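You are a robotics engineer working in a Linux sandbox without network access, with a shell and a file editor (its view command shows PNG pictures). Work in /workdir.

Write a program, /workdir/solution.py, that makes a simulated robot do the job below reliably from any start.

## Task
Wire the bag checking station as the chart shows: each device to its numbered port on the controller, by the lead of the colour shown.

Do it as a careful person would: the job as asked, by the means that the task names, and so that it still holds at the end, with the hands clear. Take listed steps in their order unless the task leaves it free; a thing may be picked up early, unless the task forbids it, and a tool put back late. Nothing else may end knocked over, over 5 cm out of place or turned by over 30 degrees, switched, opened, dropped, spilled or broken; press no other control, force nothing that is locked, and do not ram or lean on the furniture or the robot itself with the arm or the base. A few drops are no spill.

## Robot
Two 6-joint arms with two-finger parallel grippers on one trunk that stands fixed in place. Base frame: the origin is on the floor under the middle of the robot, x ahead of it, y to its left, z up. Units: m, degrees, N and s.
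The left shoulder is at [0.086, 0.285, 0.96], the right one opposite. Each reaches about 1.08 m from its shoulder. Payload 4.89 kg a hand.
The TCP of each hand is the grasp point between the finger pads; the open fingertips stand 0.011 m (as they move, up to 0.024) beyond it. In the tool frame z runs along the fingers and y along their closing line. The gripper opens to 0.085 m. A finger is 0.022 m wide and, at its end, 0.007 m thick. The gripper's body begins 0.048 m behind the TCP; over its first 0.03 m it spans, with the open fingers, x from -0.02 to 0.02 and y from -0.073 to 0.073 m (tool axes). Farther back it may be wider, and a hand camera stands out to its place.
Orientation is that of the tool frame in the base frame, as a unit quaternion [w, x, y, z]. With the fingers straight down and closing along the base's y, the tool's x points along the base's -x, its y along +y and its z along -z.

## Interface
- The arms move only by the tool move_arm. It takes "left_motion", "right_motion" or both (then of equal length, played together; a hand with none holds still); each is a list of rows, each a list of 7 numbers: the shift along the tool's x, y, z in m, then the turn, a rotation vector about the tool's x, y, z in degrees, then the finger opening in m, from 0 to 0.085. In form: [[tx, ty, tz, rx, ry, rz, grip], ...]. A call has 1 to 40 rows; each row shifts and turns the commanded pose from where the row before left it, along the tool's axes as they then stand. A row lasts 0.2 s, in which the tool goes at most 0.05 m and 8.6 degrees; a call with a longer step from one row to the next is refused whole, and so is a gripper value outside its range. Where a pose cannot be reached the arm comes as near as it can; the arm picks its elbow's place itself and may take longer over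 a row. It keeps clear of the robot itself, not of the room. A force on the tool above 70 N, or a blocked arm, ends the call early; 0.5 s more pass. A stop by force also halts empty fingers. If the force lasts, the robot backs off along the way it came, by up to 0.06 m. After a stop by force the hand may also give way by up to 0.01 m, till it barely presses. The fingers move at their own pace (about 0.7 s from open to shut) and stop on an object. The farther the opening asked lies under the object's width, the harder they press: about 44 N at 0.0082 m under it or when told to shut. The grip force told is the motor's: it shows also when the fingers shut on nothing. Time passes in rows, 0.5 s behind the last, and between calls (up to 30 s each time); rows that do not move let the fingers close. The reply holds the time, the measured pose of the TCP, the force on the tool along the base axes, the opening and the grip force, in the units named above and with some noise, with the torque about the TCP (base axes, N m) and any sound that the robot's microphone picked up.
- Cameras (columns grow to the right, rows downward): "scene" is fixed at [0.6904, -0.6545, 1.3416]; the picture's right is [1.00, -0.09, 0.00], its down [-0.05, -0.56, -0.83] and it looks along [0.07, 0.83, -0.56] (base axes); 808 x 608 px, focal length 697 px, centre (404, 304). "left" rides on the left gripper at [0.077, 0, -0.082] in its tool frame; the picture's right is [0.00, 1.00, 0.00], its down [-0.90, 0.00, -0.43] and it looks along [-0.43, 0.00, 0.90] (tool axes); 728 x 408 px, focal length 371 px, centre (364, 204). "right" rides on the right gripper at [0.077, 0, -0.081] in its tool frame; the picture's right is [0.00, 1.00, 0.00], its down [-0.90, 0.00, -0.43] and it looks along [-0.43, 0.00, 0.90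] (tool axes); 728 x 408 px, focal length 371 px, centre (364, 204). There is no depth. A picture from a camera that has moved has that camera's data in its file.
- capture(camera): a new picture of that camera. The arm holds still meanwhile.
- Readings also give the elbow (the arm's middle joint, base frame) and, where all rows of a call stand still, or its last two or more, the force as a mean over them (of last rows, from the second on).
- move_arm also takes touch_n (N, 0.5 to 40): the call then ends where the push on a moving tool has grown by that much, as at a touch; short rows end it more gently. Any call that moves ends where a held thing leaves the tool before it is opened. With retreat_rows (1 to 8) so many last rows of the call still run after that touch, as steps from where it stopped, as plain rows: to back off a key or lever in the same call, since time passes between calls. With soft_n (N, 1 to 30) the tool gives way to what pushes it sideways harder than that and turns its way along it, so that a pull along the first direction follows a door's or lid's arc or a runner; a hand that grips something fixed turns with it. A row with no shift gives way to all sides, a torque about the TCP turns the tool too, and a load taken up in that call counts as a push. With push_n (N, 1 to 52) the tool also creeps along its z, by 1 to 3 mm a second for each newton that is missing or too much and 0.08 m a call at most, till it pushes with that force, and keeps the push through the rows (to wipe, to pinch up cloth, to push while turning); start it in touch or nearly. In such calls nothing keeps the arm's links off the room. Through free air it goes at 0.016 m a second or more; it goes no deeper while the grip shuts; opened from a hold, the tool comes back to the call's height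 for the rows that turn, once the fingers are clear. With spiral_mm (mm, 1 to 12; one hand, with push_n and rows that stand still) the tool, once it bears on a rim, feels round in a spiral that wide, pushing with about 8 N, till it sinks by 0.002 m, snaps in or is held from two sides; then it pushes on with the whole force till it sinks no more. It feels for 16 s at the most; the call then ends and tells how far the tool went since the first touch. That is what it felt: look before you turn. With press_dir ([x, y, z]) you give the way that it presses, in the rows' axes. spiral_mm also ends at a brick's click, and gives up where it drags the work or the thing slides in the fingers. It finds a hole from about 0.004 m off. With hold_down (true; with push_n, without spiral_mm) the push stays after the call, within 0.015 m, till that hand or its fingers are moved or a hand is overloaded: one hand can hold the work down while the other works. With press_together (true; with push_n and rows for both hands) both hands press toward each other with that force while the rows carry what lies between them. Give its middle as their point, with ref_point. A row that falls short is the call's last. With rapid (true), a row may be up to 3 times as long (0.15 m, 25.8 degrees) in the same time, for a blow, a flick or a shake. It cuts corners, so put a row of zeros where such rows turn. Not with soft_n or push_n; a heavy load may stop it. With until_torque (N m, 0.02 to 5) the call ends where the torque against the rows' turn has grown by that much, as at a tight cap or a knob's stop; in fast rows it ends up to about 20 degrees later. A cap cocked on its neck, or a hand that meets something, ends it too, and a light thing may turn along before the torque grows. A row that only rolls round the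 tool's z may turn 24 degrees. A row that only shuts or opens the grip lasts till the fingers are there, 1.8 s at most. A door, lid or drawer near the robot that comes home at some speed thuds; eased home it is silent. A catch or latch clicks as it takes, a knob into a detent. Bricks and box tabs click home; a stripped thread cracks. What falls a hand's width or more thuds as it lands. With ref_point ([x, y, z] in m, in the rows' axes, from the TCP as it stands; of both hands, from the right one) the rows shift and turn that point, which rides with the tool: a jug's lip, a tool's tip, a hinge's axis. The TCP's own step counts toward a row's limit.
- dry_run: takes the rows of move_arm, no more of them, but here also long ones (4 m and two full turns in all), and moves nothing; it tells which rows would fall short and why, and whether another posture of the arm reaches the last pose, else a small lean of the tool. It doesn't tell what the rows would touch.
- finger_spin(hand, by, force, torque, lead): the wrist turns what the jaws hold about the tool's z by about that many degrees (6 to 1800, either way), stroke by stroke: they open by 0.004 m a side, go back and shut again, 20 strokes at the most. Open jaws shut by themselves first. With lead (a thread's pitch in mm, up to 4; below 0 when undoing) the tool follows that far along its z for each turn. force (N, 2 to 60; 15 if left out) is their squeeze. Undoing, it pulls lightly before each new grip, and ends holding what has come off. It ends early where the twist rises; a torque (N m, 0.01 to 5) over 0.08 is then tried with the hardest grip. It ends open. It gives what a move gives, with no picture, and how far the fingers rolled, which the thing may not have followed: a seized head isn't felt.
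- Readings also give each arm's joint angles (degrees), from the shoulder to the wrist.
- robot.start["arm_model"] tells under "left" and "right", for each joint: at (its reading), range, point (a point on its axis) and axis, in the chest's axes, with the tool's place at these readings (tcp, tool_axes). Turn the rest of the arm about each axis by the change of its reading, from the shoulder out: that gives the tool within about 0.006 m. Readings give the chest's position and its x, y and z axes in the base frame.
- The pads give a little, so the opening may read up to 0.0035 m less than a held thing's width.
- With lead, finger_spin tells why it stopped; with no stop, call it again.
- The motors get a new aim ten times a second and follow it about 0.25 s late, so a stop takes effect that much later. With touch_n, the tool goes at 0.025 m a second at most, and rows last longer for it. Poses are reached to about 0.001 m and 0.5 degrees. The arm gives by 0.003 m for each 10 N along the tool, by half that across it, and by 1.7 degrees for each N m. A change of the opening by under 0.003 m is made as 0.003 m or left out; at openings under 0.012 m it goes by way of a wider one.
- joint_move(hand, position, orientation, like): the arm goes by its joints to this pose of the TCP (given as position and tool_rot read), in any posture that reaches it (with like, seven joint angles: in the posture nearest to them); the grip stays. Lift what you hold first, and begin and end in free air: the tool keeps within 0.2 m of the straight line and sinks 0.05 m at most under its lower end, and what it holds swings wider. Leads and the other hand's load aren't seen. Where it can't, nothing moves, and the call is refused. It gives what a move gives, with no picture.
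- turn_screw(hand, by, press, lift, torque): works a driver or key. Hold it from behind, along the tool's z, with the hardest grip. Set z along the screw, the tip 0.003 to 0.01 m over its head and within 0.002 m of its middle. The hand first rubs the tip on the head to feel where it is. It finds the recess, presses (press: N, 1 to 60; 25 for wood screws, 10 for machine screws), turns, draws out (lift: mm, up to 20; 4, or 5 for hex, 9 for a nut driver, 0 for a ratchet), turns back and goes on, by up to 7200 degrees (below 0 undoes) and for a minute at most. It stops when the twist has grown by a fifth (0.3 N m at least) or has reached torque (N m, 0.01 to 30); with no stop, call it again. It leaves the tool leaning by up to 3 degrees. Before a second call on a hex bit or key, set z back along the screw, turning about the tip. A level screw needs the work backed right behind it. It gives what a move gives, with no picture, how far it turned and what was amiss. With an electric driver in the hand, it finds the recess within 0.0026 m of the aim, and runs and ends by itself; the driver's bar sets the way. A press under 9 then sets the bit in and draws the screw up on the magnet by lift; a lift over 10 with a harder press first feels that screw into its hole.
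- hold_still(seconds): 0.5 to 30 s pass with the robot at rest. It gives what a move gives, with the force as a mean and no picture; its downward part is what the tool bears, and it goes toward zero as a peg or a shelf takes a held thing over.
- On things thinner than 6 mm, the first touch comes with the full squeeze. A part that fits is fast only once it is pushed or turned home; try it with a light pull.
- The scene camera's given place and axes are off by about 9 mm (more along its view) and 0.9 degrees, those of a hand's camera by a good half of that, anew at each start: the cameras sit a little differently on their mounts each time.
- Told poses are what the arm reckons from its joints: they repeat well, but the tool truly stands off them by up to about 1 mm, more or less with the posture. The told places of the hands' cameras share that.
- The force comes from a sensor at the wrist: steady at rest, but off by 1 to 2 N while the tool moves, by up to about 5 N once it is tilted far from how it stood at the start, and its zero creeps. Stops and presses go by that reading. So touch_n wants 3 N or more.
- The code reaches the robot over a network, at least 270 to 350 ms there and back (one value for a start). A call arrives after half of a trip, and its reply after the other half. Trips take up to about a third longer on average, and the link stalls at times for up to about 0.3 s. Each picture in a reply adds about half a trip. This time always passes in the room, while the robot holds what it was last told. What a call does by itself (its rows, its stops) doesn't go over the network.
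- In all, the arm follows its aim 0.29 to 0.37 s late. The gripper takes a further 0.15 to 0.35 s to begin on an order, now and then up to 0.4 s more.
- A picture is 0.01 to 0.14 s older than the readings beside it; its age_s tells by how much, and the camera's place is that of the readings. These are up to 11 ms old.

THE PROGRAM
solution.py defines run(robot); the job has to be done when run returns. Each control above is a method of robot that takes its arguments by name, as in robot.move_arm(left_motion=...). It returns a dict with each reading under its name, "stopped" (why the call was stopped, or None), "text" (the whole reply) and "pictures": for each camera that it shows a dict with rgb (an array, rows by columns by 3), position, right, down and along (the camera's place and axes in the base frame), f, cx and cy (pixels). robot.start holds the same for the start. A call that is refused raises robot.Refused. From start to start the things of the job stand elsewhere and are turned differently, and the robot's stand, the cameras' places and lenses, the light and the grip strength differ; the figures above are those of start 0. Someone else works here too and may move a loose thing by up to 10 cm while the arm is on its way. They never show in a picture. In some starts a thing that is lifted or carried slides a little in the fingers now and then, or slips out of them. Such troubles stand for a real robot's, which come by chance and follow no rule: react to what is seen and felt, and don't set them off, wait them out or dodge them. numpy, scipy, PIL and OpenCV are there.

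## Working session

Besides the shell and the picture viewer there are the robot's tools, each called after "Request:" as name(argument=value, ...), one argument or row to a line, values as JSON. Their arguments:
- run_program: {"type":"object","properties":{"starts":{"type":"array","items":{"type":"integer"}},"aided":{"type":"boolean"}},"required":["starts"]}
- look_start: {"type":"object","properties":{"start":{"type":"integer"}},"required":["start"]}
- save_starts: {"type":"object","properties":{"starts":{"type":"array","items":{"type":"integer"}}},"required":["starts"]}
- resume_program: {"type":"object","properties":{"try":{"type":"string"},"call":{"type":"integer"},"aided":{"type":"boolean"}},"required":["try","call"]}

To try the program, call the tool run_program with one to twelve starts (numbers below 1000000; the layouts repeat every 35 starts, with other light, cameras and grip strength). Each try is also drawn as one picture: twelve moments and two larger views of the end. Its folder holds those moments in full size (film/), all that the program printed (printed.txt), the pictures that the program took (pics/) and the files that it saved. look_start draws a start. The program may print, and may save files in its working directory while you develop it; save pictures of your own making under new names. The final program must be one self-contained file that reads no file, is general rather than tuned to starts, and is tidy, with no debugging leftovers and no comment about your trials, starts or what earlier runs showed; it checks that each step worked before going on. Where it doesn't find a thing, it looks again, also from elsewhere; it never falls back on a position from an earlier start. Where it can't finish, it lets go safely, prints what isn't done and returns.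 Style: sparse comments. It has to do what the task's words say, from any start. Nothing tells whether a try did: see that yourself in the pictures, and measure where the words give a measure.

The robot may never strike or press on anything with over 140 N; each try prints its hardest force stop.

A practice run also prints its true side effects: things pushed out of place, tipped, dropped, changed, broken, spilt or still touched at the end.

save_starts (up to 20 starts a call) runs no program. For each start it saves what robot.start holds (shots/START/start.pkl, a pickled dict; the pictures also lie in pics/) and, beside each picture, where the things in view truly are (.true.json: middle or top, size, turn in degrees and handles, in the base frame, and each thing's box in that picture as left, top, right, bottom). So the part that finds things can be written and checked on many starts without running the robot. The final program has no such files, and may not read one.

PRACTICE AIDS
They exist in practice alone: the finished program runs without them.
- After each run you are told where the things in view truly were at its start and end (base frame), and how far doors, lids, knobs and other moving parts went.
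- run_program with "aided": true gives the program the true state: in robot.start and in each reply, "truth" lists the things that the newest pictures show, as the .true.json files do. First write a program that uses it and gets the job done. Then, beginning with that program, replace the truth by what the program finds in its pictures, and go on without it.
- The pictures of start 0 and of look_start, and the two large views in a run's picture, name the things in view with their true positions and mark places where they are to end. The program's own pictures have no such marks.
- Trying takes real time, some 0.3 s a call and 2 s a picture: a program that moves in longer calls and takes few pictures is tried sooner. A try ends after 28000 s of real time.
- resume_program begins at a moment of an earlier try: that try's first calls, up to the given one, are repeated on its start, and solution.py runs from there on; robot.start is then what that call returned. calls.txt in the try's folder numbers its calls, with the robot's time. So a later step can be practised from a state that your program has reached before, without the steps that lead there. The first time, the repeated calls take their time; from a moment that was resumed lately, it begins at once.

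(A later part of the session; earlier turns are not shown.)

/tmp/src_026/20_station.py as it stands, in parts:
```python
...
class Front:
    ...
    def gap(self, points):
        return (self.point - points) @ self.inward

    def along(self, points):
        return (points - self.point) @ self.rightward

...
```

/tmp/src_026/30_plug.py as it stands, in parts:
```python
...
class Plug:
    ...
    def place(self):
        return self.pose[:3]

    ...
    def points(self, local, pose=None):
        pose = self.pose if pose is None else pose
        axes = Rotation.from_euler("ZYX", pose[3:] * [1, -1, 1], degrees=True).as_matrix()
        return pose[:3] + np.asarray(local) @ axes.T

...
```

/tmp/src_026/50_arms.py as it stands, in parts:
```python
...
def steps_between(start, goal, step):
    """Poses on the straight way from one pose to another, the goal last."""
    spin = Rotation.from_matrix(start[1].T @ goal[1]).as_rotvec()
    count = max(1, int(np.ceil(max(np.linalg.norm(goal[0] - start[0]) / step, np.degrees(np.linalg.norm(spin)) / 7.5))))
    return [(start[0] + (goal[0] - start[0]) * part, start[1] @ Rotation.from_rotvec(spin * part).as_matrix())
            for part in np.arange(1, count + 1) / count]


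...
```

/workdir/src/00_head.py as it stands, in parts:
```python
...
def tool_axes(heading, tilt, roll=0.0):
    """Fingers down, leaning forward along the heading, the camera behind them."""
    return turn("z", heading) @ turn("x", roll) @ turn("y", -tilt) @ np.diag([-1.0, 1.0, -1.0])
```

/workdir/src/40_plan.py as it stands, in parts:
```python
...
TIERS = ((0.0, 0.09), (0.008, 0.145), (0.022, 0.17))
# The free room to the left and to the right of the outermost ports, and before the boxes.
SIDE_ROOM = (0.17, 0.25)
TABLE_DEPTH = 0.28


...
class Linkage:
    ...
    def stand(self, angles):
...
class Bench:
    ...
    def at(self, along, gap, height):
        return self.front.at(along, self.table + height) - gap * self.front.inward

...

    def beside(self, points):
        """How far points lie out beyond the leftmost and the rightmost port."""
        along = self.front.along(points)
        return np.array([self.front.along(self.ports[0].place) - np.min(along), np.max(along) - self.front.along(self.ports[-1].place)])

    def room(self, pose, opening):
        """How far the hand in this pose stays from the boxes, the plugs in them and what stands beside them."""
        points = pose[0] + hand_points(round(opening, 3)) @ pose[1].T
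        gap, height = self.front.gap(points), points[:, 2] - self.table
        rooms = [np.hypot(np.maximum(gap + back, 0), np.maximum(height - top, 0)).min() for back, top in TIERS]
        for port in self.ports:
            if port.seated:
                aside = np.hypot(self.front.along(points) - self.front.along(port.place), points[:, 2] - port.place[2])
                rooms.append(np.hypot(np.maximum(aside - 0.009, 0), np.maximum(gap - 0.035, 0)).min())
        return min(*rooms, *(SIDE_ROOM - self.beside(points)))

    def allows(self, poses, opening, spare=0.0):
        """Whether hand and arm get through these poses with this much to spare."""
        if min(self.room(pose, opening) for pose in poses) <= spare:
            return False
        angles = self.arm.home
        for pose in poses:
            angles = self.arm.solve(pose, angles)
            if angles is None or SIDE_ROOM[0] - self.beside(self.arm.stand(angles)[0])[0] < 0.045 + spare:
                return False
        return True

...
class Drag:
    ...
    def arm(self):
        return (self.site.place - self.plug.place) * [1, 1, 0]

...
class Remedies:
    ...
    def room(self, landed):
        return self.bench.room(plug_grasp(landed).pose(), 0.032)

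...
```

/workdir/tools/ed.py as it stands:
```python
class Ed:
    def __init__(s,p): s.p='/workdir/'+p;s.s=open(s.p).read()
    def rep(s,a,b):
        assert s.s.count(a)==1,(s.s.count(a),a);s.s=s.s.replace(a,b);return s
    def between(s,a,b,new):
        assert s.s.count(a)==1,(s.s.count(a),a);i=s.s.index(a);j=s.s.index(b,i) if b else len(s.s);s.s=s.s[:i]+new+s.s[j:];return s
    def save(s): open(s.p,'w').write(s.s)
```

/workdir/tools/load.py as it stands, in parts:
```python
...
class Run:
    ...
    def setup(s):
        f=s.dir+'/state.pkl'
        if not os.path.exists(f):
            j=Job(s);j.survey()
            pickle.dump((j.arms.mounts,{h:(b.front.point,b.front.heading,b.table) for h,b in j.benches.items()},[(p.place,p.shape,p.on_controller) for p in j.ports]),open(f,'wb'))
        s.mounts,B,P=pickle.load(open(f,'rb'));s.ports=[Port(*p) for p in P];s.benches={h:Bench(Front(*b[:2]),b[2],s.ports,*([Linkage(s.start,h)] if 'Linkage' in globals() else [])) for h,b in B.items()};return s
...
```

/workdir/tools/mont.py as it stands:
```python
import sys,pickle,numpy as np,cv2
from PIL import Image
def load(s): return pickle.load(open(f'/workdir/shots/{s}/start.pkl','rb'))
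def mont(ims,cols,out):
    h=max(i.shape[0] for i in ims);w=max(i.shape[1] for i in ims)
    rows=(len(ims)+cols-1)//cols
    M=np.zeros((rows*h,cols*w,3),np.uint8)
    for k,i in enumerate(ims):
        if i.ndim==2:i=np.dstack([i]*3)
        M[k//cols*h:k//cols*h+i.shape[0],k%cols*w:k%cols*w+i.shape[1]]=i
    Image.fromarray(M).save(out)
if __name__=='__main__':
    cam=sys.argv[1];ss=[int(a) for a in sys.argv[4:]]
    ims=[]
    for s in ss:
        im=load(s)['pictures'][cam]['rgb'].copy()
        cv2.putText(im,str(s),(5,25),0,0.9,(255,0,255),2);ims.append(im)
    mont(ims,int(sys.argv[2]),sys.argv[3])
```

Request:
run_program(
  starts=[109,124,136,137,120,132,105,134,127,130,138,107],
)

```text
start 109: the program ran to its end; ended at 56 s after 36 calls; force stops 0; side effects: none; picture: runs/028_start109/film.png
truly, at the start (base frame, m): blue lead middle [0.703, 0.305, 0.743]; blue plug middle [0.668, 0.173, 0.747], turned 175.0 degrees; blue plug middle [0.715, 0.169, 0.747], turned 175.0 degrees; yellow lead middle [0.591, -0.116, 0.717]; yellow plug middle [0.634, 0.038, 0.747], turned 154.0 degrees; yellow plug middle [0.677, 0.013, 0.747], turned -33.0 degrees; red lead middle [0.823, 0.284, 0.743]; red plug middle [0.777, 0.126, 0.747], turned 172.0 degrees; red plug middle [0.824, 0.119, 0.747], turned 172.0 degrees; green lead middle [0.813, -0.136, 0.743]; green plug middle [0.778, -0.003, 0.747], turned 5.0 degrees; green plug middle [0.826, 0.001, 0.747], turned 5.0 degrees
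truly, at the end (base frame, m): blue lead middle [0.703, 0.305, 0.743]; blue plug middle [0.668, 0.173, 0.747], turned 175.0 degrees; blue plug middle [0.715, 0.169, 0.747], turned 175.0 degrees; yellow lead middle [0.591, -0.116, 0.717]; yellow plug middle [0.634, 0.038, 0.747], turned 154.0 degrees; yellow plug middle [0.677, 0.013, 0.747], turned -33.0 degrees; red lead middle [0.823, 0.284, 0.743]; red plug middle [0.777, 0.126, 0.747], turned 172.0 degrees; red plug middle [0.824, 0.119, 0.747], turned 172.0 degrees; green lead middle [0.813, -0.136, 0.743]; green plug middle [0.778, -0.003, 0.747], turned 5.0 degrees; green plug middle [0.826, 0.001, 0.747], turned 5.0 degrees
Stopped: the arm has no room for its way
Not done: the blue lead
Not done: the yellow lead
Not done: the red lead
Not done: the green lead

start 124: the program ran to its end; ended at 51 s after 36 calls; force stops 0; side effects: none; picture: runs/028_start124/film.png
truly, at the start (base frame, m): blue lead middle [0.829, 0.317, 0.743]; blue plug middle [0.807, 0.182, 0.747], turned -179.0 degrees; blue plug middle [0.855, 0.182, 0.747], turned -179.0 degrees; yellow lead middle [0.708, -0.06, 0.743]; yellow plug middle [0.649, 0.105, 0.747], turned 17.0 degrees; yellow plug middle [0.695, 0.091, 0.747], turned 19.0 degrees; red lead middle [0.824, 0.461, 0.744]; red plug middle [0.79, 0.309, 0.747], turned 161.0 degrees; red plug middle [0.836, 0.293, 0.747], turned 161.0 degrees; green lead middle [0.775, -0.022, 0.743]; green plug middle [0.748, 0.112, 0.747], turned 2.0 degrees; green plug middle [0.8, 0.113, 0.747], turned -1.0 degrees
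truly, at the end (base frame, m): blue lead middle [0.829, 0.317, 0.743]; blue plug middle [0.807, 0.182, 0.747], turned -179.0 degrees; blue plug middle [0.855, 0.182, 0.747], turned -179.0 degrees; yellow lead middle [0.708, -0.06, 0.743]; yellow plug middle [0.649, 0.105, 0.747], turned 17.0 degrees; yellow plug middle [0.695, 0.091, 0.747], turned 19.0 degrees; red lead middle [0.824, 0.461, 0.744]; red plug middle [0.79, 0.309, 0.747], turned 161.0 degrees; red plug middle [0.836, 0.293, 0.747], turned 161.0 degrees; green lead middle [0.775, -0.022, 0.743]; green plug middle [0.748, 0.112, 0.747], turned 2.0 degrees; green plug middle [0.8, 0.113, 0.747], turned -1.0 degrees; cracked wheel middle [0.771, -0.59, 0.824], turned -90.0 degrees
Stopped: the arm has no room for its way
Not done: the blue lead
Not done: the yellow lead
Not done: the red lead
Not done: the green lead

start 136: the program ran to its end; ended at 54 s after 36 calls; force stops 0; side effects: none; picture: runs/028_start136/film.png
truly, at the start (base frame, m): blue lead middle [0.696, 0.3, 0.743]; blue plug middle [0.681, 0.164, 0.747], turned -176.0 degrees; blue plug middle [0.729, 0.167, 0.747], turned -176.0 degrees; yellow lead middle [0.704, -0.203, 0.744]; yellow plug middle [0.67, -0.045, 0.747], turned 4.0 degrees; yellow plug middle [0.697, -0.037, 0.747], turned 8.0 degrees; red lead middle [0.855, 0.295, 0.743]; red plug middle [0.8, 0.156, 0.747], turned 144.0 degrees; red plug middle [0.839, 0.128, 0.747], turned 144.0 degrees; green lead middle [0.737, -0.094, 0.743]; green plug middle [0.766, 0.04, 0.747], turned -22.0 degrees; green plug middle [0.81, 0.02, 0.747], turned -22.0 degrees
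truly, at the end (base frame, m): blue lead middle [0.696, 0.3, 0.743]; blue plug middle [0.681, 0.164, 0.747], turned -176.0 degrees; blue plug middle [0.729, 0.167, 0.747], turned -176.0 degrees; yellow lead middle [0.704, -0.203, 0.744]; yellow plug middle [0.67, -0.045, 0.747], turned 4.0 degrees; yellow plug middle [0.697, -0.037, 0.747], turned 8.0 degrees; red lead middle [0.855, 0.295, 0.743]; red plug middle [0.8, 0.156, 0.747], turned 144.0 degrees; red plug middle [0.839, 0.128, 0.747], turned 144.0 degrees; green lead middle [0.737, -0.094, 0.743]; green plug middle [0.766, 0.04, 0.747], turned -22.0 degrees; green plug middle [0.81, 0.02, 0.747], turned -22.0 degrees
Stopped: the arm has no room for its way
Not done: the blue lead
Not done: the yellow lead
Not done: the red lead
Not done: the green lead

start 137: the program ran to its end; ended at 57 s after 36 calls; force stops 0; side effects: none; picture: runs/028_start137/film.png
truly, at the start (base frame, m): blue lead middle [0.755, 0.34, 0.743]; blue plug middle [0.719, 0.208, 0.747], turned 175.0 degrees; blue plug middle [0.767, 0.203, 0.747], turned 175.0 degrees; yellow lead middle [0.714, -0.049, 0.743]; yellow plug middle [0.644, 0.101, 0.747], turned 17.0 degrees; yellow plug middle [0.69, 0.115, 0.747], turned 17.0 degrees; red lead middle [0.91, 0.344, 0.813]; red plug middle [0.816, 0.266, 0.748], turned 146.0 degrees; red plug middle [0.857, 0.237, 0.747], turned 145.0 degrees; green lead middle [0.849, -0.104, 0.743]; green plug middle [0.805, 0.022, 0.747], turned 16.0 degrees; green plug middle [0.851, 0.035, 0.747], turned 16.0 degrees
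truly, at the end (base frame, m): blue lead middle [0.755, 0.34, 0.743]; blue plug middle [0.719, 0.208, 0.747], turned 175.0 degrees; blue plug middle [0.767, 0.203, 0.747], turned 175.0 degrees; yellow lead middle [0.714, -0.049, 0.743]; yellow plug middle [0.644, 0.101, 0.747], turned 17.0 degrees; yellow plug middle [0.69, 0.115, 0.747], turned 17.0 degrees; red lead middle [0.91, 0.344, 0.813]; red plug middle [0.816, 0.266, 0.748], turned 146.0 degrees; red plug middle [0.857, 0.237, 0.747], turned 145.0 degrees; green lead middle [0.849, -0.104, 0.743]; green plug middle [0.805, 0.022, 0.747], turned 16.0 degrees; green plug middle [0.851, 0.035, 0.747], turned 16.0 degrees; cracked wheel middle [0.771, -0.59, 0.824], turned -90.0 degrees
Stopped: the arm has no room for its way
Not done: the blue lead
Not done: the yellow lead
Not done: the red lead
Not done: the green lead

start 120: the program ran to its end; ended at 57 s after 36 calls; force stops 0; side effects: none; picture: runs/028_start120/film.png
truly, at the start (base frame, m): blue lead middle [0.708, 0.307, 0.745]; blue plug middle [0.664, 0.188, 0.747], turned 179.0 degrees; blue plug middle [0.711, 0.161, 0.747], turned 176.0 degrees; yellow lead middle [0.753, -0.165, 0.743]; yellow plug middle [0.677, -0.018, 0.747], turned 18.0 degrees; yellow plug middle [0.72, -0.003, 0.747], turned 19.0 degrees; red lead middle [0.726, 0.376, 0.743]; red plug middle [0.792, 0.221, 0.747], turned -150.0 degrees; red plug middle [0.807, 0.24, 0.747], turned -159.0 degrees; green lead middle [0.768, -0.014, 0.744]; green plug middle [0.811, 0.122, 0.747], turned -27.0 degrees; green plug middle [0.85, 0.087, 0.747], turned -24.0 degrees
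truly, at the end (base frame, m): blue lead middle [0.708, 0.307, 0.745]; blue plug middle [0.664, 0.188, 0.747], turned 179.0 degrees; blue plug middle [0.711, 0.161, 0.747], turned 176.0 degrees; yellow lead middle [0.753, -0.165, 0.743]; yellow plug middle [0.677, -0.018, 0.747], turned 18.0 degrees; yellow plug middle [0.72, -0.003, 0.747], turned 19.0 degrees; red lead middle [0.726, 0.376, 0.743]; red plug middle [0.792, 0.221, 0.747], turned -150.0 degrees; red plug middle [0.807, 0.24, 0.747], turned -159.0 degrees; green lead middle [0.768, -0.014, 0.744]; green plug middle [0.811, 0.122, 0.747], turned -27.0 degrees; green plug middle [0.85, 0.087, 0.747], turned -24.0 degrees
Stopped: the arm has no room for its way
Not done: the blue lead
Not done: the yellow lead
Not done: the red lead
Not done: the green lead

start 132: the program ran to its end; ended at 58 s after 36 calls; force stops 0; side effects: none; picture: runs/028_start132/film.png
truly, at the start (base frame, m): blue lead middle [0.716, 0.302, 0.743]; blue plug middle [0.67, 0.173, 0.747], turned 170.0 degrees; blue plug middle [0.717, 0.165, 0.747], turned 170.0 degrees; yellow lead middle [0.608, -0.147, 0.738]; yellow plug middle [0.645, 0.015, 0.747], turned -23.0 degrees; yellow plug middle [0.689, -0.004, 0.747], turned -23.0 degrees; red lead middle [0.815, 0.342, 0.743]; red plug middle [0.817, 0.177, 0.747], turned -171.0 degrees; red plug middle [0.864, 0.185, 0.747], turned -171.0 degrees; green lead middle [0.849, -0.02, 0.743]; green plug middle [0.811, 0.11, 0.747], turned 10.0 degrees; green plug middle [0.859, 0.118, 0.747], turned 10.0 degrees
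truly, at the end (base frame, m): blue lead middle [0.716, 0.302, 0.743]; blue plug middle [0.67, 0.173, 0.747], turned 170.0 degrees; blue plug middle [0.717, 0.165, 0.747], turned 170.0 degrees; yellow lead middle [0.608, -0.147, 0.738]; yellow plug middle [0.645, 0.015, 0.747], turned -23.0 degrees; yellow plug middle [0.689, -0.004, 0.747], turned -23.0 degrees; red lead middle [0.815, 0.342, 0.743]; red plug middle [0.817, 0.177, 0.747], turned -171.0 degrees; red plug middle [0.864, 0.185, 0.747], turned -171.0 degrees; green lead middle [0.849, -0.02, 0.743]; green plug middle [0.811, 0.11, 0.747], turned 10.0 degrees; green plug middle [0.859, 0.118, 0.747], turned 10.0 degrees
Stopped: the arm has no room for its way
Not done: the blue lead
Not done: the yellow lead
Not done: the red lead
Not done: the green lead

start 105: the program ran to its end; ended at 51 s after 36 calls; force stops 0; side effects: none; picture: runs/028_start105/film.png
truly, at the start (base frame, m): blue lead middle [0.76, 0.264, 0.743]; blue plug middle [0.68, 0.153, 0.747], turned 154.0 degrees; blue plug middle [0.723, 0.132, 0.747], turned 154.0 degrees; yellow lead middle [0.667, -0.148, 0.743]; yellow plug middle [0.681, 0.017, 0.747], turned -11.0 degrees; yellow plug middle [0.696, 0.01, 0.747], turned -3.0 degrees; red lead middle [0.846, 0.398, 0.743]; red plug middle [0.8, 0.25, 0.747], turned 155.0 degrees; red plug middle [0.843, 0.23, 0.747], turned 155.0 degrees; green lead middle [0.743, -0.09, 0.744]; green plug middle [0.823, 0.031, 0.747], turned -38.0 degrees; green plug middle [0.842, -0.011, 0.747], turned -34.0 degrees
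truly, at the end (base frame, m): blue lead middle [0.76, 0.264, 0.743]; blue plug middle [0.68, 0.153, 0.747], turned 154.0 degrees; blue plug middle [0.723, 0.132, 0.747], turned 154.0 degrees; yellow lead middle [0.667, -0.148, 0.743]; yellow plug middle [0.681, 0.017, 0.747], turned -11.0 degrees; yellow plug middle [0.696, 0.01, 0.747], turned -3.0 degrees; red lead middle [0.846, 0.398, 0.743]; red plug middle [0.8, 0.25, 0.747], turned 155.0 degrees; red plug middle [0.843, 0.23, 0.747], turned 155.0 degrees; green lead middle [0.743, -0.09, 0.744]; green plug middle [0.823, 0.031, 0.747], turned -38.0 degrees; green plug middle [0.842, -0.011, 0.747], turned -34.0 degrees; cracked wheel middle [0.771, -0.64, 0.824], turned -90.0 degrees
Stopped: the arm has no room for its way
Not done: the blue lead
Not done: the yellow lead
Not done: the red lead
Not done: the green lead

start 134: the program ran to its end; ended at 56 s after 36 calls; force stops 0; side effects: none; picture: runs/028_start134/film.png
truly, at the start (base frame, m): blue lead middle [0.746, 0.319, 0.743]; blue plug middle [0.67, 0.205, 0.747], turned 156.0 degrees; blue plug middle [0.714, 0.186, 0.747], turned 156.0 degrees; yellow lead middle [0.752, -0.107, 0.743]; yellow plug middle [0.675, 0.044, 0.747], turned 26.0 degrees; yellow plug middle [0.719, 0.047, 0.747], turned 13.0 degrees; red lead middle [0.84, 0.395, 0.744]; red plug middle [0.821, 0.238, 0.747], turned 171.0 degrees; red plug middle [0.868, 0.231, 0.747], turned 171.0 degrees; green lead middle [0.807, -0.147, 0.744]; green plug middle [0.792, -0.015, 0.747], turned -7.0 degrees; green plug middle [0.829, -0.01, 0.747], turned 2.0 degrees
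truly, at the end (base frame, m): blue lead middle [0.746, 0.319, 0.743]; blue plug middle [0.67, 0.205, 0.747], turned 156.0 degrees; blue plug middle [0.714, 0.186, 0.747], turned 156.0 degrees; yellow lead middle [0.752, -0.107, 0.743]; yellow plug middle [0.675, 0.044, 0.747], turned 26.0 degrees; yellow plug middle [0.719, 0.047, 0.747], turned 13.0 degrees; red lead middle [0.84, 0.395, 0.744]; red plug middle [0.821, 0.238, 0.747], turned 171.0 degrees; red plug middle [0.868, 0.231, 0.747], turned 171.0 degrees; green lead middle [0.807, -0.147, 0.744]; green plug middle [0.792, -0.015, 0.747], turned -7.0 degrees; green plug middle [0.829, -0.01, 0.747], turned 2.0 degrees
Stopped: the arm has no room for its way
Not done: the blue lead
Not done: the yellow lead
Not done: the red lead
Not done: the green lead

start 127: the program ran to its end; ended at 51 s after 36 calls; force stops 0; side effects: none; picture: runs/028_start127/film.png
truly, at the start (base frame, m): blue lead middle [0.673, 0.271, 0.743]; blue plug middle [0.655, 0.136, 0.747], turned -177.0 degrees; blue plug middle [0.703, 0.138, 0.747], turned -177.0 degrees; yellow lead middle [0.654, -0.119, 0.744]; yellow plug middle [0.633, 0.044, 0.747], turned 0.0 degrees; yellow plug middle [0.678, 0.044, 0.747], turned -5.0 degrees; red lead middle [0.857, 0.33, 0.743]; red plug middle [0.819, 0.181, 0.747], turned 157.0 degrees; red plug middle [0.863, 0.162, 0.747], turned 157.0 degrees; green lead middle [0.71, -0.115, 0.743]; green plug middle [0.768, 0.007, 0.747], turned -33.0 degrees; green plug middle [0.807, -0.017, 0.747], turned -35.0 degrees
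truly, at the end (base frame, m): blue lead middle [0.673, 0.271, 0.743]; blue plug middle [0.655, 0.136, 0.747], turned -177.0 degrees; blue plug middle [0.703, 0.138, 0.747], turned -177.0 degrees; yellow lead middle [0.654, -0.119, 0.744]; yellow plug middle [0.633, 0.044, 0.747], turned 0.0 degrees; yellow plug middle [0.678, 0.044, 0.747], turned -5.0 degrees; red lead middle [0.857, 0.33, 0.743]; red plug middle [0.819, 0.181, 0.747], turned 157.0 degrees; red plug middle [0.863, 0.162, 0.747], turned 157.0 degrees; green lead middle [0.71, -0.115, 0.743]; green plug middle [0.768, 0.007, 0.747], turned -33.0 degrees; green plug middle [0.807, -0.017, 0.747], turned -35.0 degrees
Stopped: the arm has no room for its way
Not done: the blue lead
Not done: the yellow lead
Not done: the red lead
Not done: the green lead

start 130: the program ran to its end; ended at 54 s after 36 calls; force stops 0; side effects: none; picture: runs/028_start130/film.png
truly, at the start (base frame, m): blue lead middle [0.67, 0.307, 0.743]; blue plug middle [0.684, 0.171, 0.747], turned -164.0 degrees; blue plug middle [0.731, 0.184, 0.747], turned -164.0 degrees; yellow lead middle [0.636, -0.086, 0.743]; yellow plug middle [0.649, 0.079, 0.747], turned -13.0 degrees; yellow plug middle [0.695, 0.068, 0.747], turned -13.0 degrees; red lead middle [0.847, 0.33, 0.743]; red plug middle [0.787, 0.19, 0.747], turned 145.0 degrees; red plug middle [0.827, 0.163, 0.747], turned 145.0 degrees; green lead middle [0.748, -0.067, 0.743]; green plug middle [0.773, 0.067, 0.747], turned -21.0 degrees; green plug middle [0.818, 0.05, 0.747], turned -21.0 degrees
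truly, at the end (base frame, m): blue lead middle [0.67, 0.307, 0.743]; blue plug middle [0.684, 0.171, 0.747], turned -164.0 degrees; blue plug middle [0.731, 0.184, 0.747], turned -164.0 degrees; yellow lead middle [0.636, -0.086, 0.743]; yellow plug middle [0.649, 0.079, 0.747], turned -13.0 degrees; yellow plug middle [0.695, 0.068, 0.747], turned -13.0 degrees; red lead middle [0.847, 0.33, 0.743]; red plug middle [0.787, 0.19, 0.747], turned 145.0 degrees; red plug middle [0.827, 0.163, 0.747], turned 145.0 degrees; green lead middle [0.748, -0.067, 0.743]; green plug middle [0.773, 0.067, 0.747], turned -21.0 degrees; green plug middle [0.818, 0.05, 0.747], turned -21.0 degrees
Stopped: the arm has no room for its way
Not done: the blue lead
Not done: the yellow lead
Not done: the red lead
Not done: the green lead

start 138: the program ran to its end; ended at 52 s after 36 calls; force stops 0; side effects: none; picture: runs/028_start138/film.png
truly, at the start (base frame, m): blue lead middle [0.736, 0.297, 0.743]; blue plug middle [0.702, 0.164, 0.747], turned 176.0 degrees; blue plug middle [0.75, 0.161, 0.747], turned 176.0 degrees; yellow lead middle [0.645, -0.075, 0.743]; yellow plug middle [0.673, 0.087, 0.747], turned -18.0 degrees; yellow plug middle [0.719, 0.072, 0.747], turned -18.0 degrees; red lead middle [0.816, 0.401, 0.743]; red plug middle [0.817, 0.236, 0.747], turned -171.0 degrees; red plug middle [0.864, 0.243, 0.747], turned -171.0 degrees; green lead middle [0.758, 0.031, 0.743]; green plug middle [0.81, 0.157, 0.747], turned -32.0 degrees; green plug middle [0.85, 0.132, 0.747], turned -32.0 degrees
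truly, at the end (base frame, m): blue lead middle [0.736, 0.297, 0.743]; blue plug middle [0.702, 0.164, 0.747], turned 176.0 degrees; blue plug middle [0.75, 0.161, 0.747], turned 176.0 degrees; yellow lead middle [0.645, -0.075, 0.743]; yellow plug middle [0.673, 0.087, 0.747], turned -18.0 degrees; yellow plug middle [0.719, 0.072, 0.747], turned -18.0 degrees; red lead middle [0.816, 0.401, 0.743]; red plug middle [0.817, 0.236, 0.747], turned -171.0 degrees; red plug middle [0.864, 0.243, 0.747], turned -171.0 degrees; green lead middle [0.758, 0.031, 0.743]; green plug middle [0.81, 0.157, 0.747], turned -32.0 degrees; green plug middle [0.85, 0.132, 0.747], turned -32.0 degrees
Stopped: the arm has no room for its way
Not done: the blue lead
Not done: the yellow lead
Not done: the red lead
Not done: the green lead

start 107: the program ran to its end; ended at 53 s after 36 calls; force stops 0; side effects: none; picture: runs/028_start107/film.png
truly, at the start (base frame, m): blue lead middle [0.605, 0.404, 0.741]; blue plug middle [0.658, 0.278, 0.747], turned -147.0 degrees; blue plug middle [0.698, 0.304, 0.747], turned -147.0 degrees; yellow lead middle [0.772, -0.052, 0.744]; yellow plug middle [0.672, 0.079, 0.747], turned 21.0 degrees; yellow plug middle [0.715, 0.102, 0.747], turned 25.0 degrees; red lead middle [0.824, 0.344, 0.743]; red plug middle [0.795, 0.182, 0.747], turned 178.0 degrees; red plug middle [0.843, 0.18, 0.747], turned 178.0 degrees; green lead middle [0.749, -0.097, 0.744]; green plug middle [0.782, 0.031, 0.747], turned -25.0 degrees; green plug middle [0.84, 0.012, 0.747], turned -36.0 degrees
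truly, at the end (base frame, m): blue lead middle [0.605, 0.404, 0.741]; blue plug middle [0.658, 0.278, 0.747], turned -147.0 degrees; blue plug middle [0.698, 0.304, 0.747], turned -147.0 degrees; yellow lead middle [0.772, -0.052, 0.744]; yellow plug middle [0.672, 0.079, 0.747], turned 21.0 degrees; yellow plug middle [0.715, 0.102, 0.747], turned 25.0 degrees; red lead middle [0.824, 0.344, 0.743]; red plug middle [0.795, 0.182, 0.747], turned 178.0 degrees; red plug middle [0.843, 0.18, 0.747], turned 178.0 degrees; green lead middle [0.749, -0.097, 0.744]; green plug middle [0.782, 0.031, 0.747], turned -25.0 degrees; green plug middle [0.84, 0.012, 0.747], turned -36.0 degrees; cracked wheel middle [0.771, -0.59, 0.824], turned -90.0 degrees
Stopped: the arm has no room for its way
Not done: the blue lead
Not done: the yellow lead
Not done: the red lead
Not done: the green lead
```

```bash
cd /workdir && tail -5 runs/028_start109/trace.txt; tail -4 runs/028_start109/calls.txt | cut -c1-200; python - <<'E'
exec(open('/workdir/tools/load.py').read())
R=Run('026_start74').setup();b=R.benches['right']
for p in ([0.5,-0.43,1.04],[0.55,-0.3,1.02],[0.5,-0.4,1.04],[0.5,-0.38,1.04]): print(p,b.room((np.array(p),tool_axes(0,0)),0.085))
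E
grep -n "def rest" -A2 /tmp/src_026/60_job.py
```

```text
 32   feel  -> True [0.7341 0.0724 0.7641] F[0.6, 1.0, 2.1]
 33   touch_table  -> None 0.7395543735346197
 34   !! touch_table the arm has no room for its way
 36 END t 55.7 cpu 2.5
33 50.0 s move_arm
34 53.1 s move_arm
35 54.4 s move_arm
36 55.7 s move_arm
[0.5, -0.43, 1.04] -0.01911456443476478
[0.55, -0.3, 1.02] 0.11085950455179228
[0.5, -0.4, 1.04] 0.010885431536161283
[0.5, -0.38, 1.04] 0.030885428850111918
75:    def rest(self, hand):
76-        return np.array([0.55, 0.4 if hand == "left" else -0.3, 1.02]), tool_axes(0, 0)
77-
```

View /workdir/runs/028_start105/film.png

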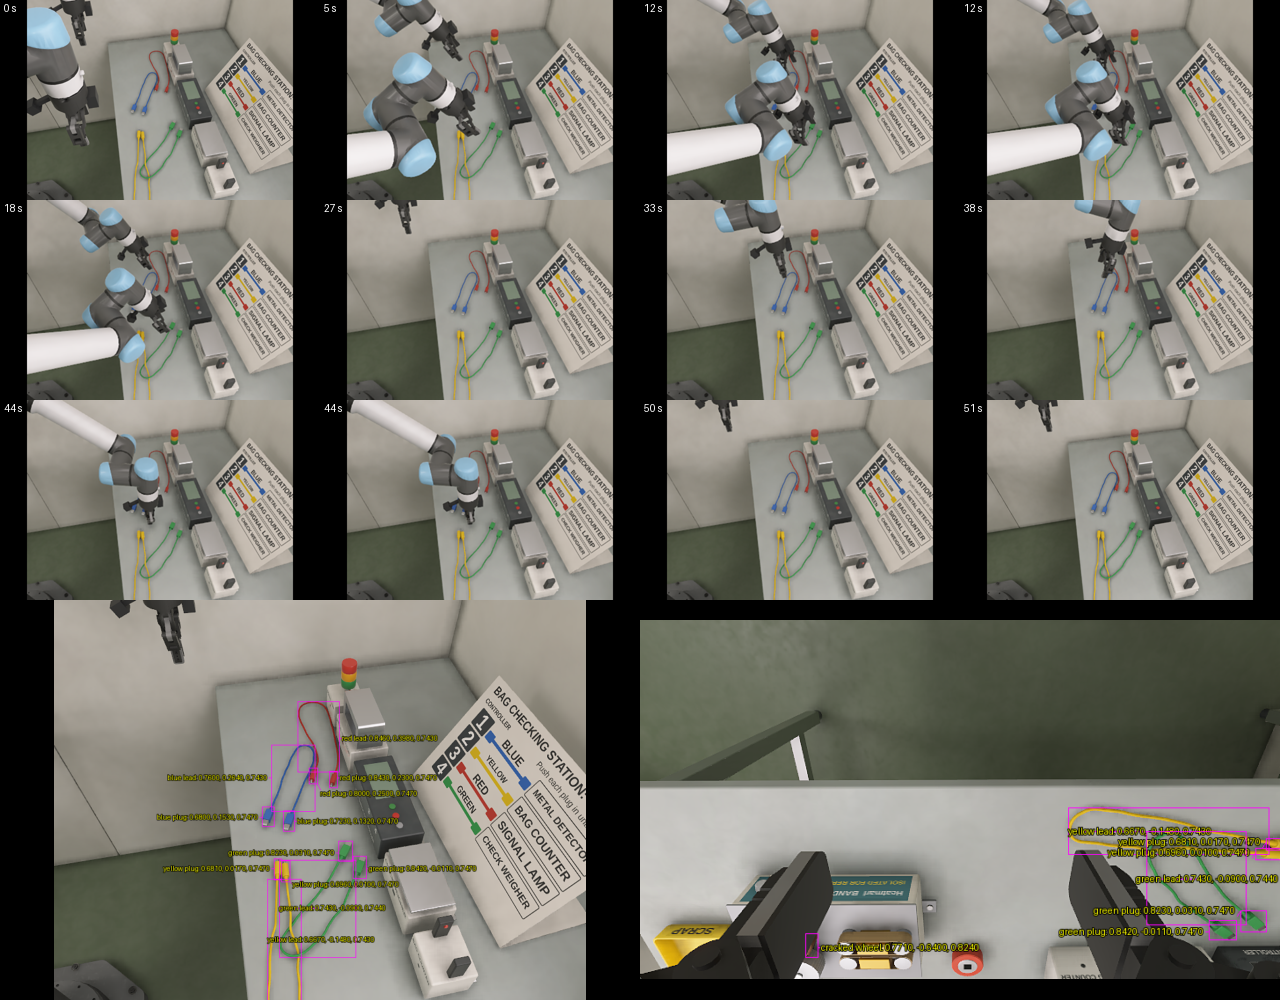

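```bash
cd /workdir && grep -n "beside\|SIDE_ROOM" src/*.py tools/*.py | grep -v '"""' ; python - <<'E'
exec(open('tools/ed.py').read())
e=Ed('src/40_plan.py')
e.between('    def beside(self, points):','    def room(self, pose','''    def from_wall(self, points):
        return self.front.along(points).min() - self.front.along(self.ports[0].place) + WALL_ROOM

''')
e.rep('''# The free room to the left and to the right of the outermost ports, and before the boxes.
SIDE_ROOM = (0.17, 0.25)
TABLE_DEPTH = 0.28
''','''# The free room to the left and to the right of the outermost ports, and before the boxes.
WALL_ROOM, SIDE_ROOM, TABLE_DEPTH = 0.17, 0.25, 0.28
''')
e.between('        gap, height = self.front.gap(points), points[:, 2] - self.table','    def allows(','''        along, gap, height = self.front.along(points), self.front.gap(points), points[:, 2] - self.table
        blocks = [(gap + back, height - top) for back, top in TIERS]
        blocks.append((self.front.along(self.ports[-1].place) + SIDE_ROOM - along, height - 0.2))
        blocks += [(np.hypot(along - self.front.along(port.place), points[:, 2] - port.place[2]) - 0.009, gap - 0.035)
                   for port in self.ports if port.seated]
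        return min(np.linalg.norm(np.maximum(blocks, 0), axis=1).min(), self.from_wall(points))

''')
e.rep("SIDE_ROOM[0] - self.beside(self.arm.stand(angles)[0])[0] < 0.045 + spare","self.from_wall(self.arm.stand(angles)[0]) < 0.045 + spare")
e.save()
E
tools/build.sh dev/hook.py; python - <<'E'
exec(open('/workdir/tools/load.py').read())
for run in ('026_start74','026_start89','021_start59','026_start102'):
  R=Run(run).setup();b=R.benches['right'];print(run,R.ports[-1].place)
  rest=(np.array([0.5,-0.43,1.04]),tool_axes(0,0))
  for goal in [(b.at(b.front.along(R.ports[-1].place)+a,g,.17),tool_axes(h,20)) for a in (0.05,-.2) for g in (.07,.25) for h in (0,90)]:
    print(round(min(b.room(p,.085) for p in steps_between(rest,goal,.015)),3),b.allows(steps_between(rest,goal,.015),.085),end='; ')
  print()
E
```

```text
src/40_plan.py:8:SIDE_ROOM = (0.17, 0.25)
src/40_plan.py:70:    def beside(self, points):
src/40_plan.py:84:        return min(*rooms, *(SIDE_ROOM - self.beside(points)))
src/40_plan.py:93:            if angles is None or SIDE_ROOM[0] - self.beside(self.arm.stand(angles)[0])[0] < 0.045 + spare:
1816 solution.py
026_start74 [ 0.8848 -0.2342  0.7774]
0.066 True; 0.03 True; 0.069 True; 0.059 True; 0.066 True; 0.03 True; 0.086 True; 0.085 True; 
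026_start89 [ 0.8839 -0.184   0.7789]
0.048 True; 0.03 True; 0.048 True; 0.047 True; 0.066 True; 0.03 True; 0.072 True; 0.07 True; 
021_start59 [ 0.8855 -0.234   0.7788]
0.066 True; 0.03 True; 0.069 True; 0.059 True; 0.066 True; 0.03 True; 0.085 True; 0.084 True; 
026_start102 [ 0.8858 -0.1848  0.7776]
0.048 True; 0.03 True; 0.048 True; 0.048 True; 0.066 True; 0.03 True; 0.073 True; 0.071 True; 
```

Request:
run_program(
  starts=[144,171],
)

```text
start 144: the program ran to its end; ended at 651 s after 291 calls; force stops 0; side effects: none; picture: runs/029_start144/film.png
truly, at the start (base frame, m): blue lead middle [0.703, 0.305, 0.743]; blue plug middle [0.668, 0.173, 0.747], turned 175.0 degrees; blue plug middle [0.715, 0.169, 0.747], turned 175.0 degrees; yellow lead middle [0.591, -0.116, 0.717]; yellow plug middle [0.634, 0.038, 0.747], turned 154.0 degrees; yellow plug middle [0.677, 0.013, 0.747], turned -33.0 degrees; red lead middle [0.823, 0.284, 0.743]; red plug middle [0.777, 0.126, 0.747], turned 172.0 degrees; red plug middle [0.824, 0.119, 0.747], turned 172.0 degrees; green lead middle [0.813, -0.136, 0.743]; green plug middle [0.778, -0.003, 0.747], turned 5.0 degrees; green plug middle [0.826, 0.001, 0.747], turned 5.0 degrees; new wheel middle [0.905, -0.415, 0.752], turned -90.0 degrees
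truly, at the end (base frame, m): blue lead middle [0.741, 0.252, 0.759]; blue plug middle [0.872, 0.185, 0.778], turned -90.0 degrees; blue plug middle [0.872, 0.315, 0.778], turned -90.0 degrees; yellow lead middle [0.739, -0.047, 0.762]; yellow plug middle [0.871, 0.135, 0.778], turned 96.0 degrees; yellow plug middle [0.87, -0.235, 0.779], turned -90.0 degrees; red lead middle [0.784, 0.298, 0.759]; red plug middle [0.87, 0.085, 0.778], turned -91.0 degrees; red plug middle [0.871, 0.455, 0.778], turned -89.0 degrees; green lead middle [0.743, -0.044, 0.761]; green plug middle [0.872, 0.035, 0.778], turned -90.0 degrees; green plug middle [0.872, -0.095, 0.778], turned -90.0 degrees

start 171: the program ran to its end; ended at 601 s after 289 calls; force stops 0; side effects: none; picture: runs/029_start171/film.png
truly, at the start (base frame, m): blue lead middle [0.696, 0.3, 0.743]; blue plug middle [0.681, 0.164, 0.747], turned -176.0 degrees; blue plug middle [0.729, 0.167, 0.747], turned -176.0 degrees; yellow lead middle [0.704, -0.203, 0.744]; yellow plug middle [0.67, -0.045, 0.747], turned 4.0 degrees; yellow plug middle [0.697, -0.037, 0.747], turned 8.0 degrees; red lead middle [0.855, 0.295, 0.743]; red plug middle [0.8, 0.156, 0.747], turned 144.0 degrees; red plug middle [0.839, 0.128, 0.747], turned 144.0 degrees; green lead middle [0.737, -0.094, 0.743]; green plug middle [0.766, 0.04, 0.747], turned -22.0 degrees; green plug middle [0.81, 0.02, 0.747], turned -22.0 degrees
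truly, at the end (base frame, m): blue lead middle [0.741, 0.252, 0.76]; blue plug middle [0.872, 0.185, 0.778], turned -90.0 degrees; blue plug middle [0.872, 0.315, 0.778], turned -90.0 degrees; yellow lead middle [0.765, -0.05, 0.763]; yellow plug middle [0.871, -0.235, 0.778], turned -90.0 degrees; yellow plug middle [0.871, 0.135, 0.778], turned -89.0 degrees; red lead middle [0.762, 0.273, 0.765]; red plug middle [0.87, 0.455, 0.779], turned -90.0 degrees; red plug middle [0.871, 0.085, 0.778], turned -90.0 degrees; green lead middle [0.742, -0.029, 0.756]; green plug middle [0.872, 0.035, 0.778], turned -90.0 degrees; green plug middle [0.872, -0.095, 0.778], turned -90.0 degrees
yellow lead: the fingers came down on something
```

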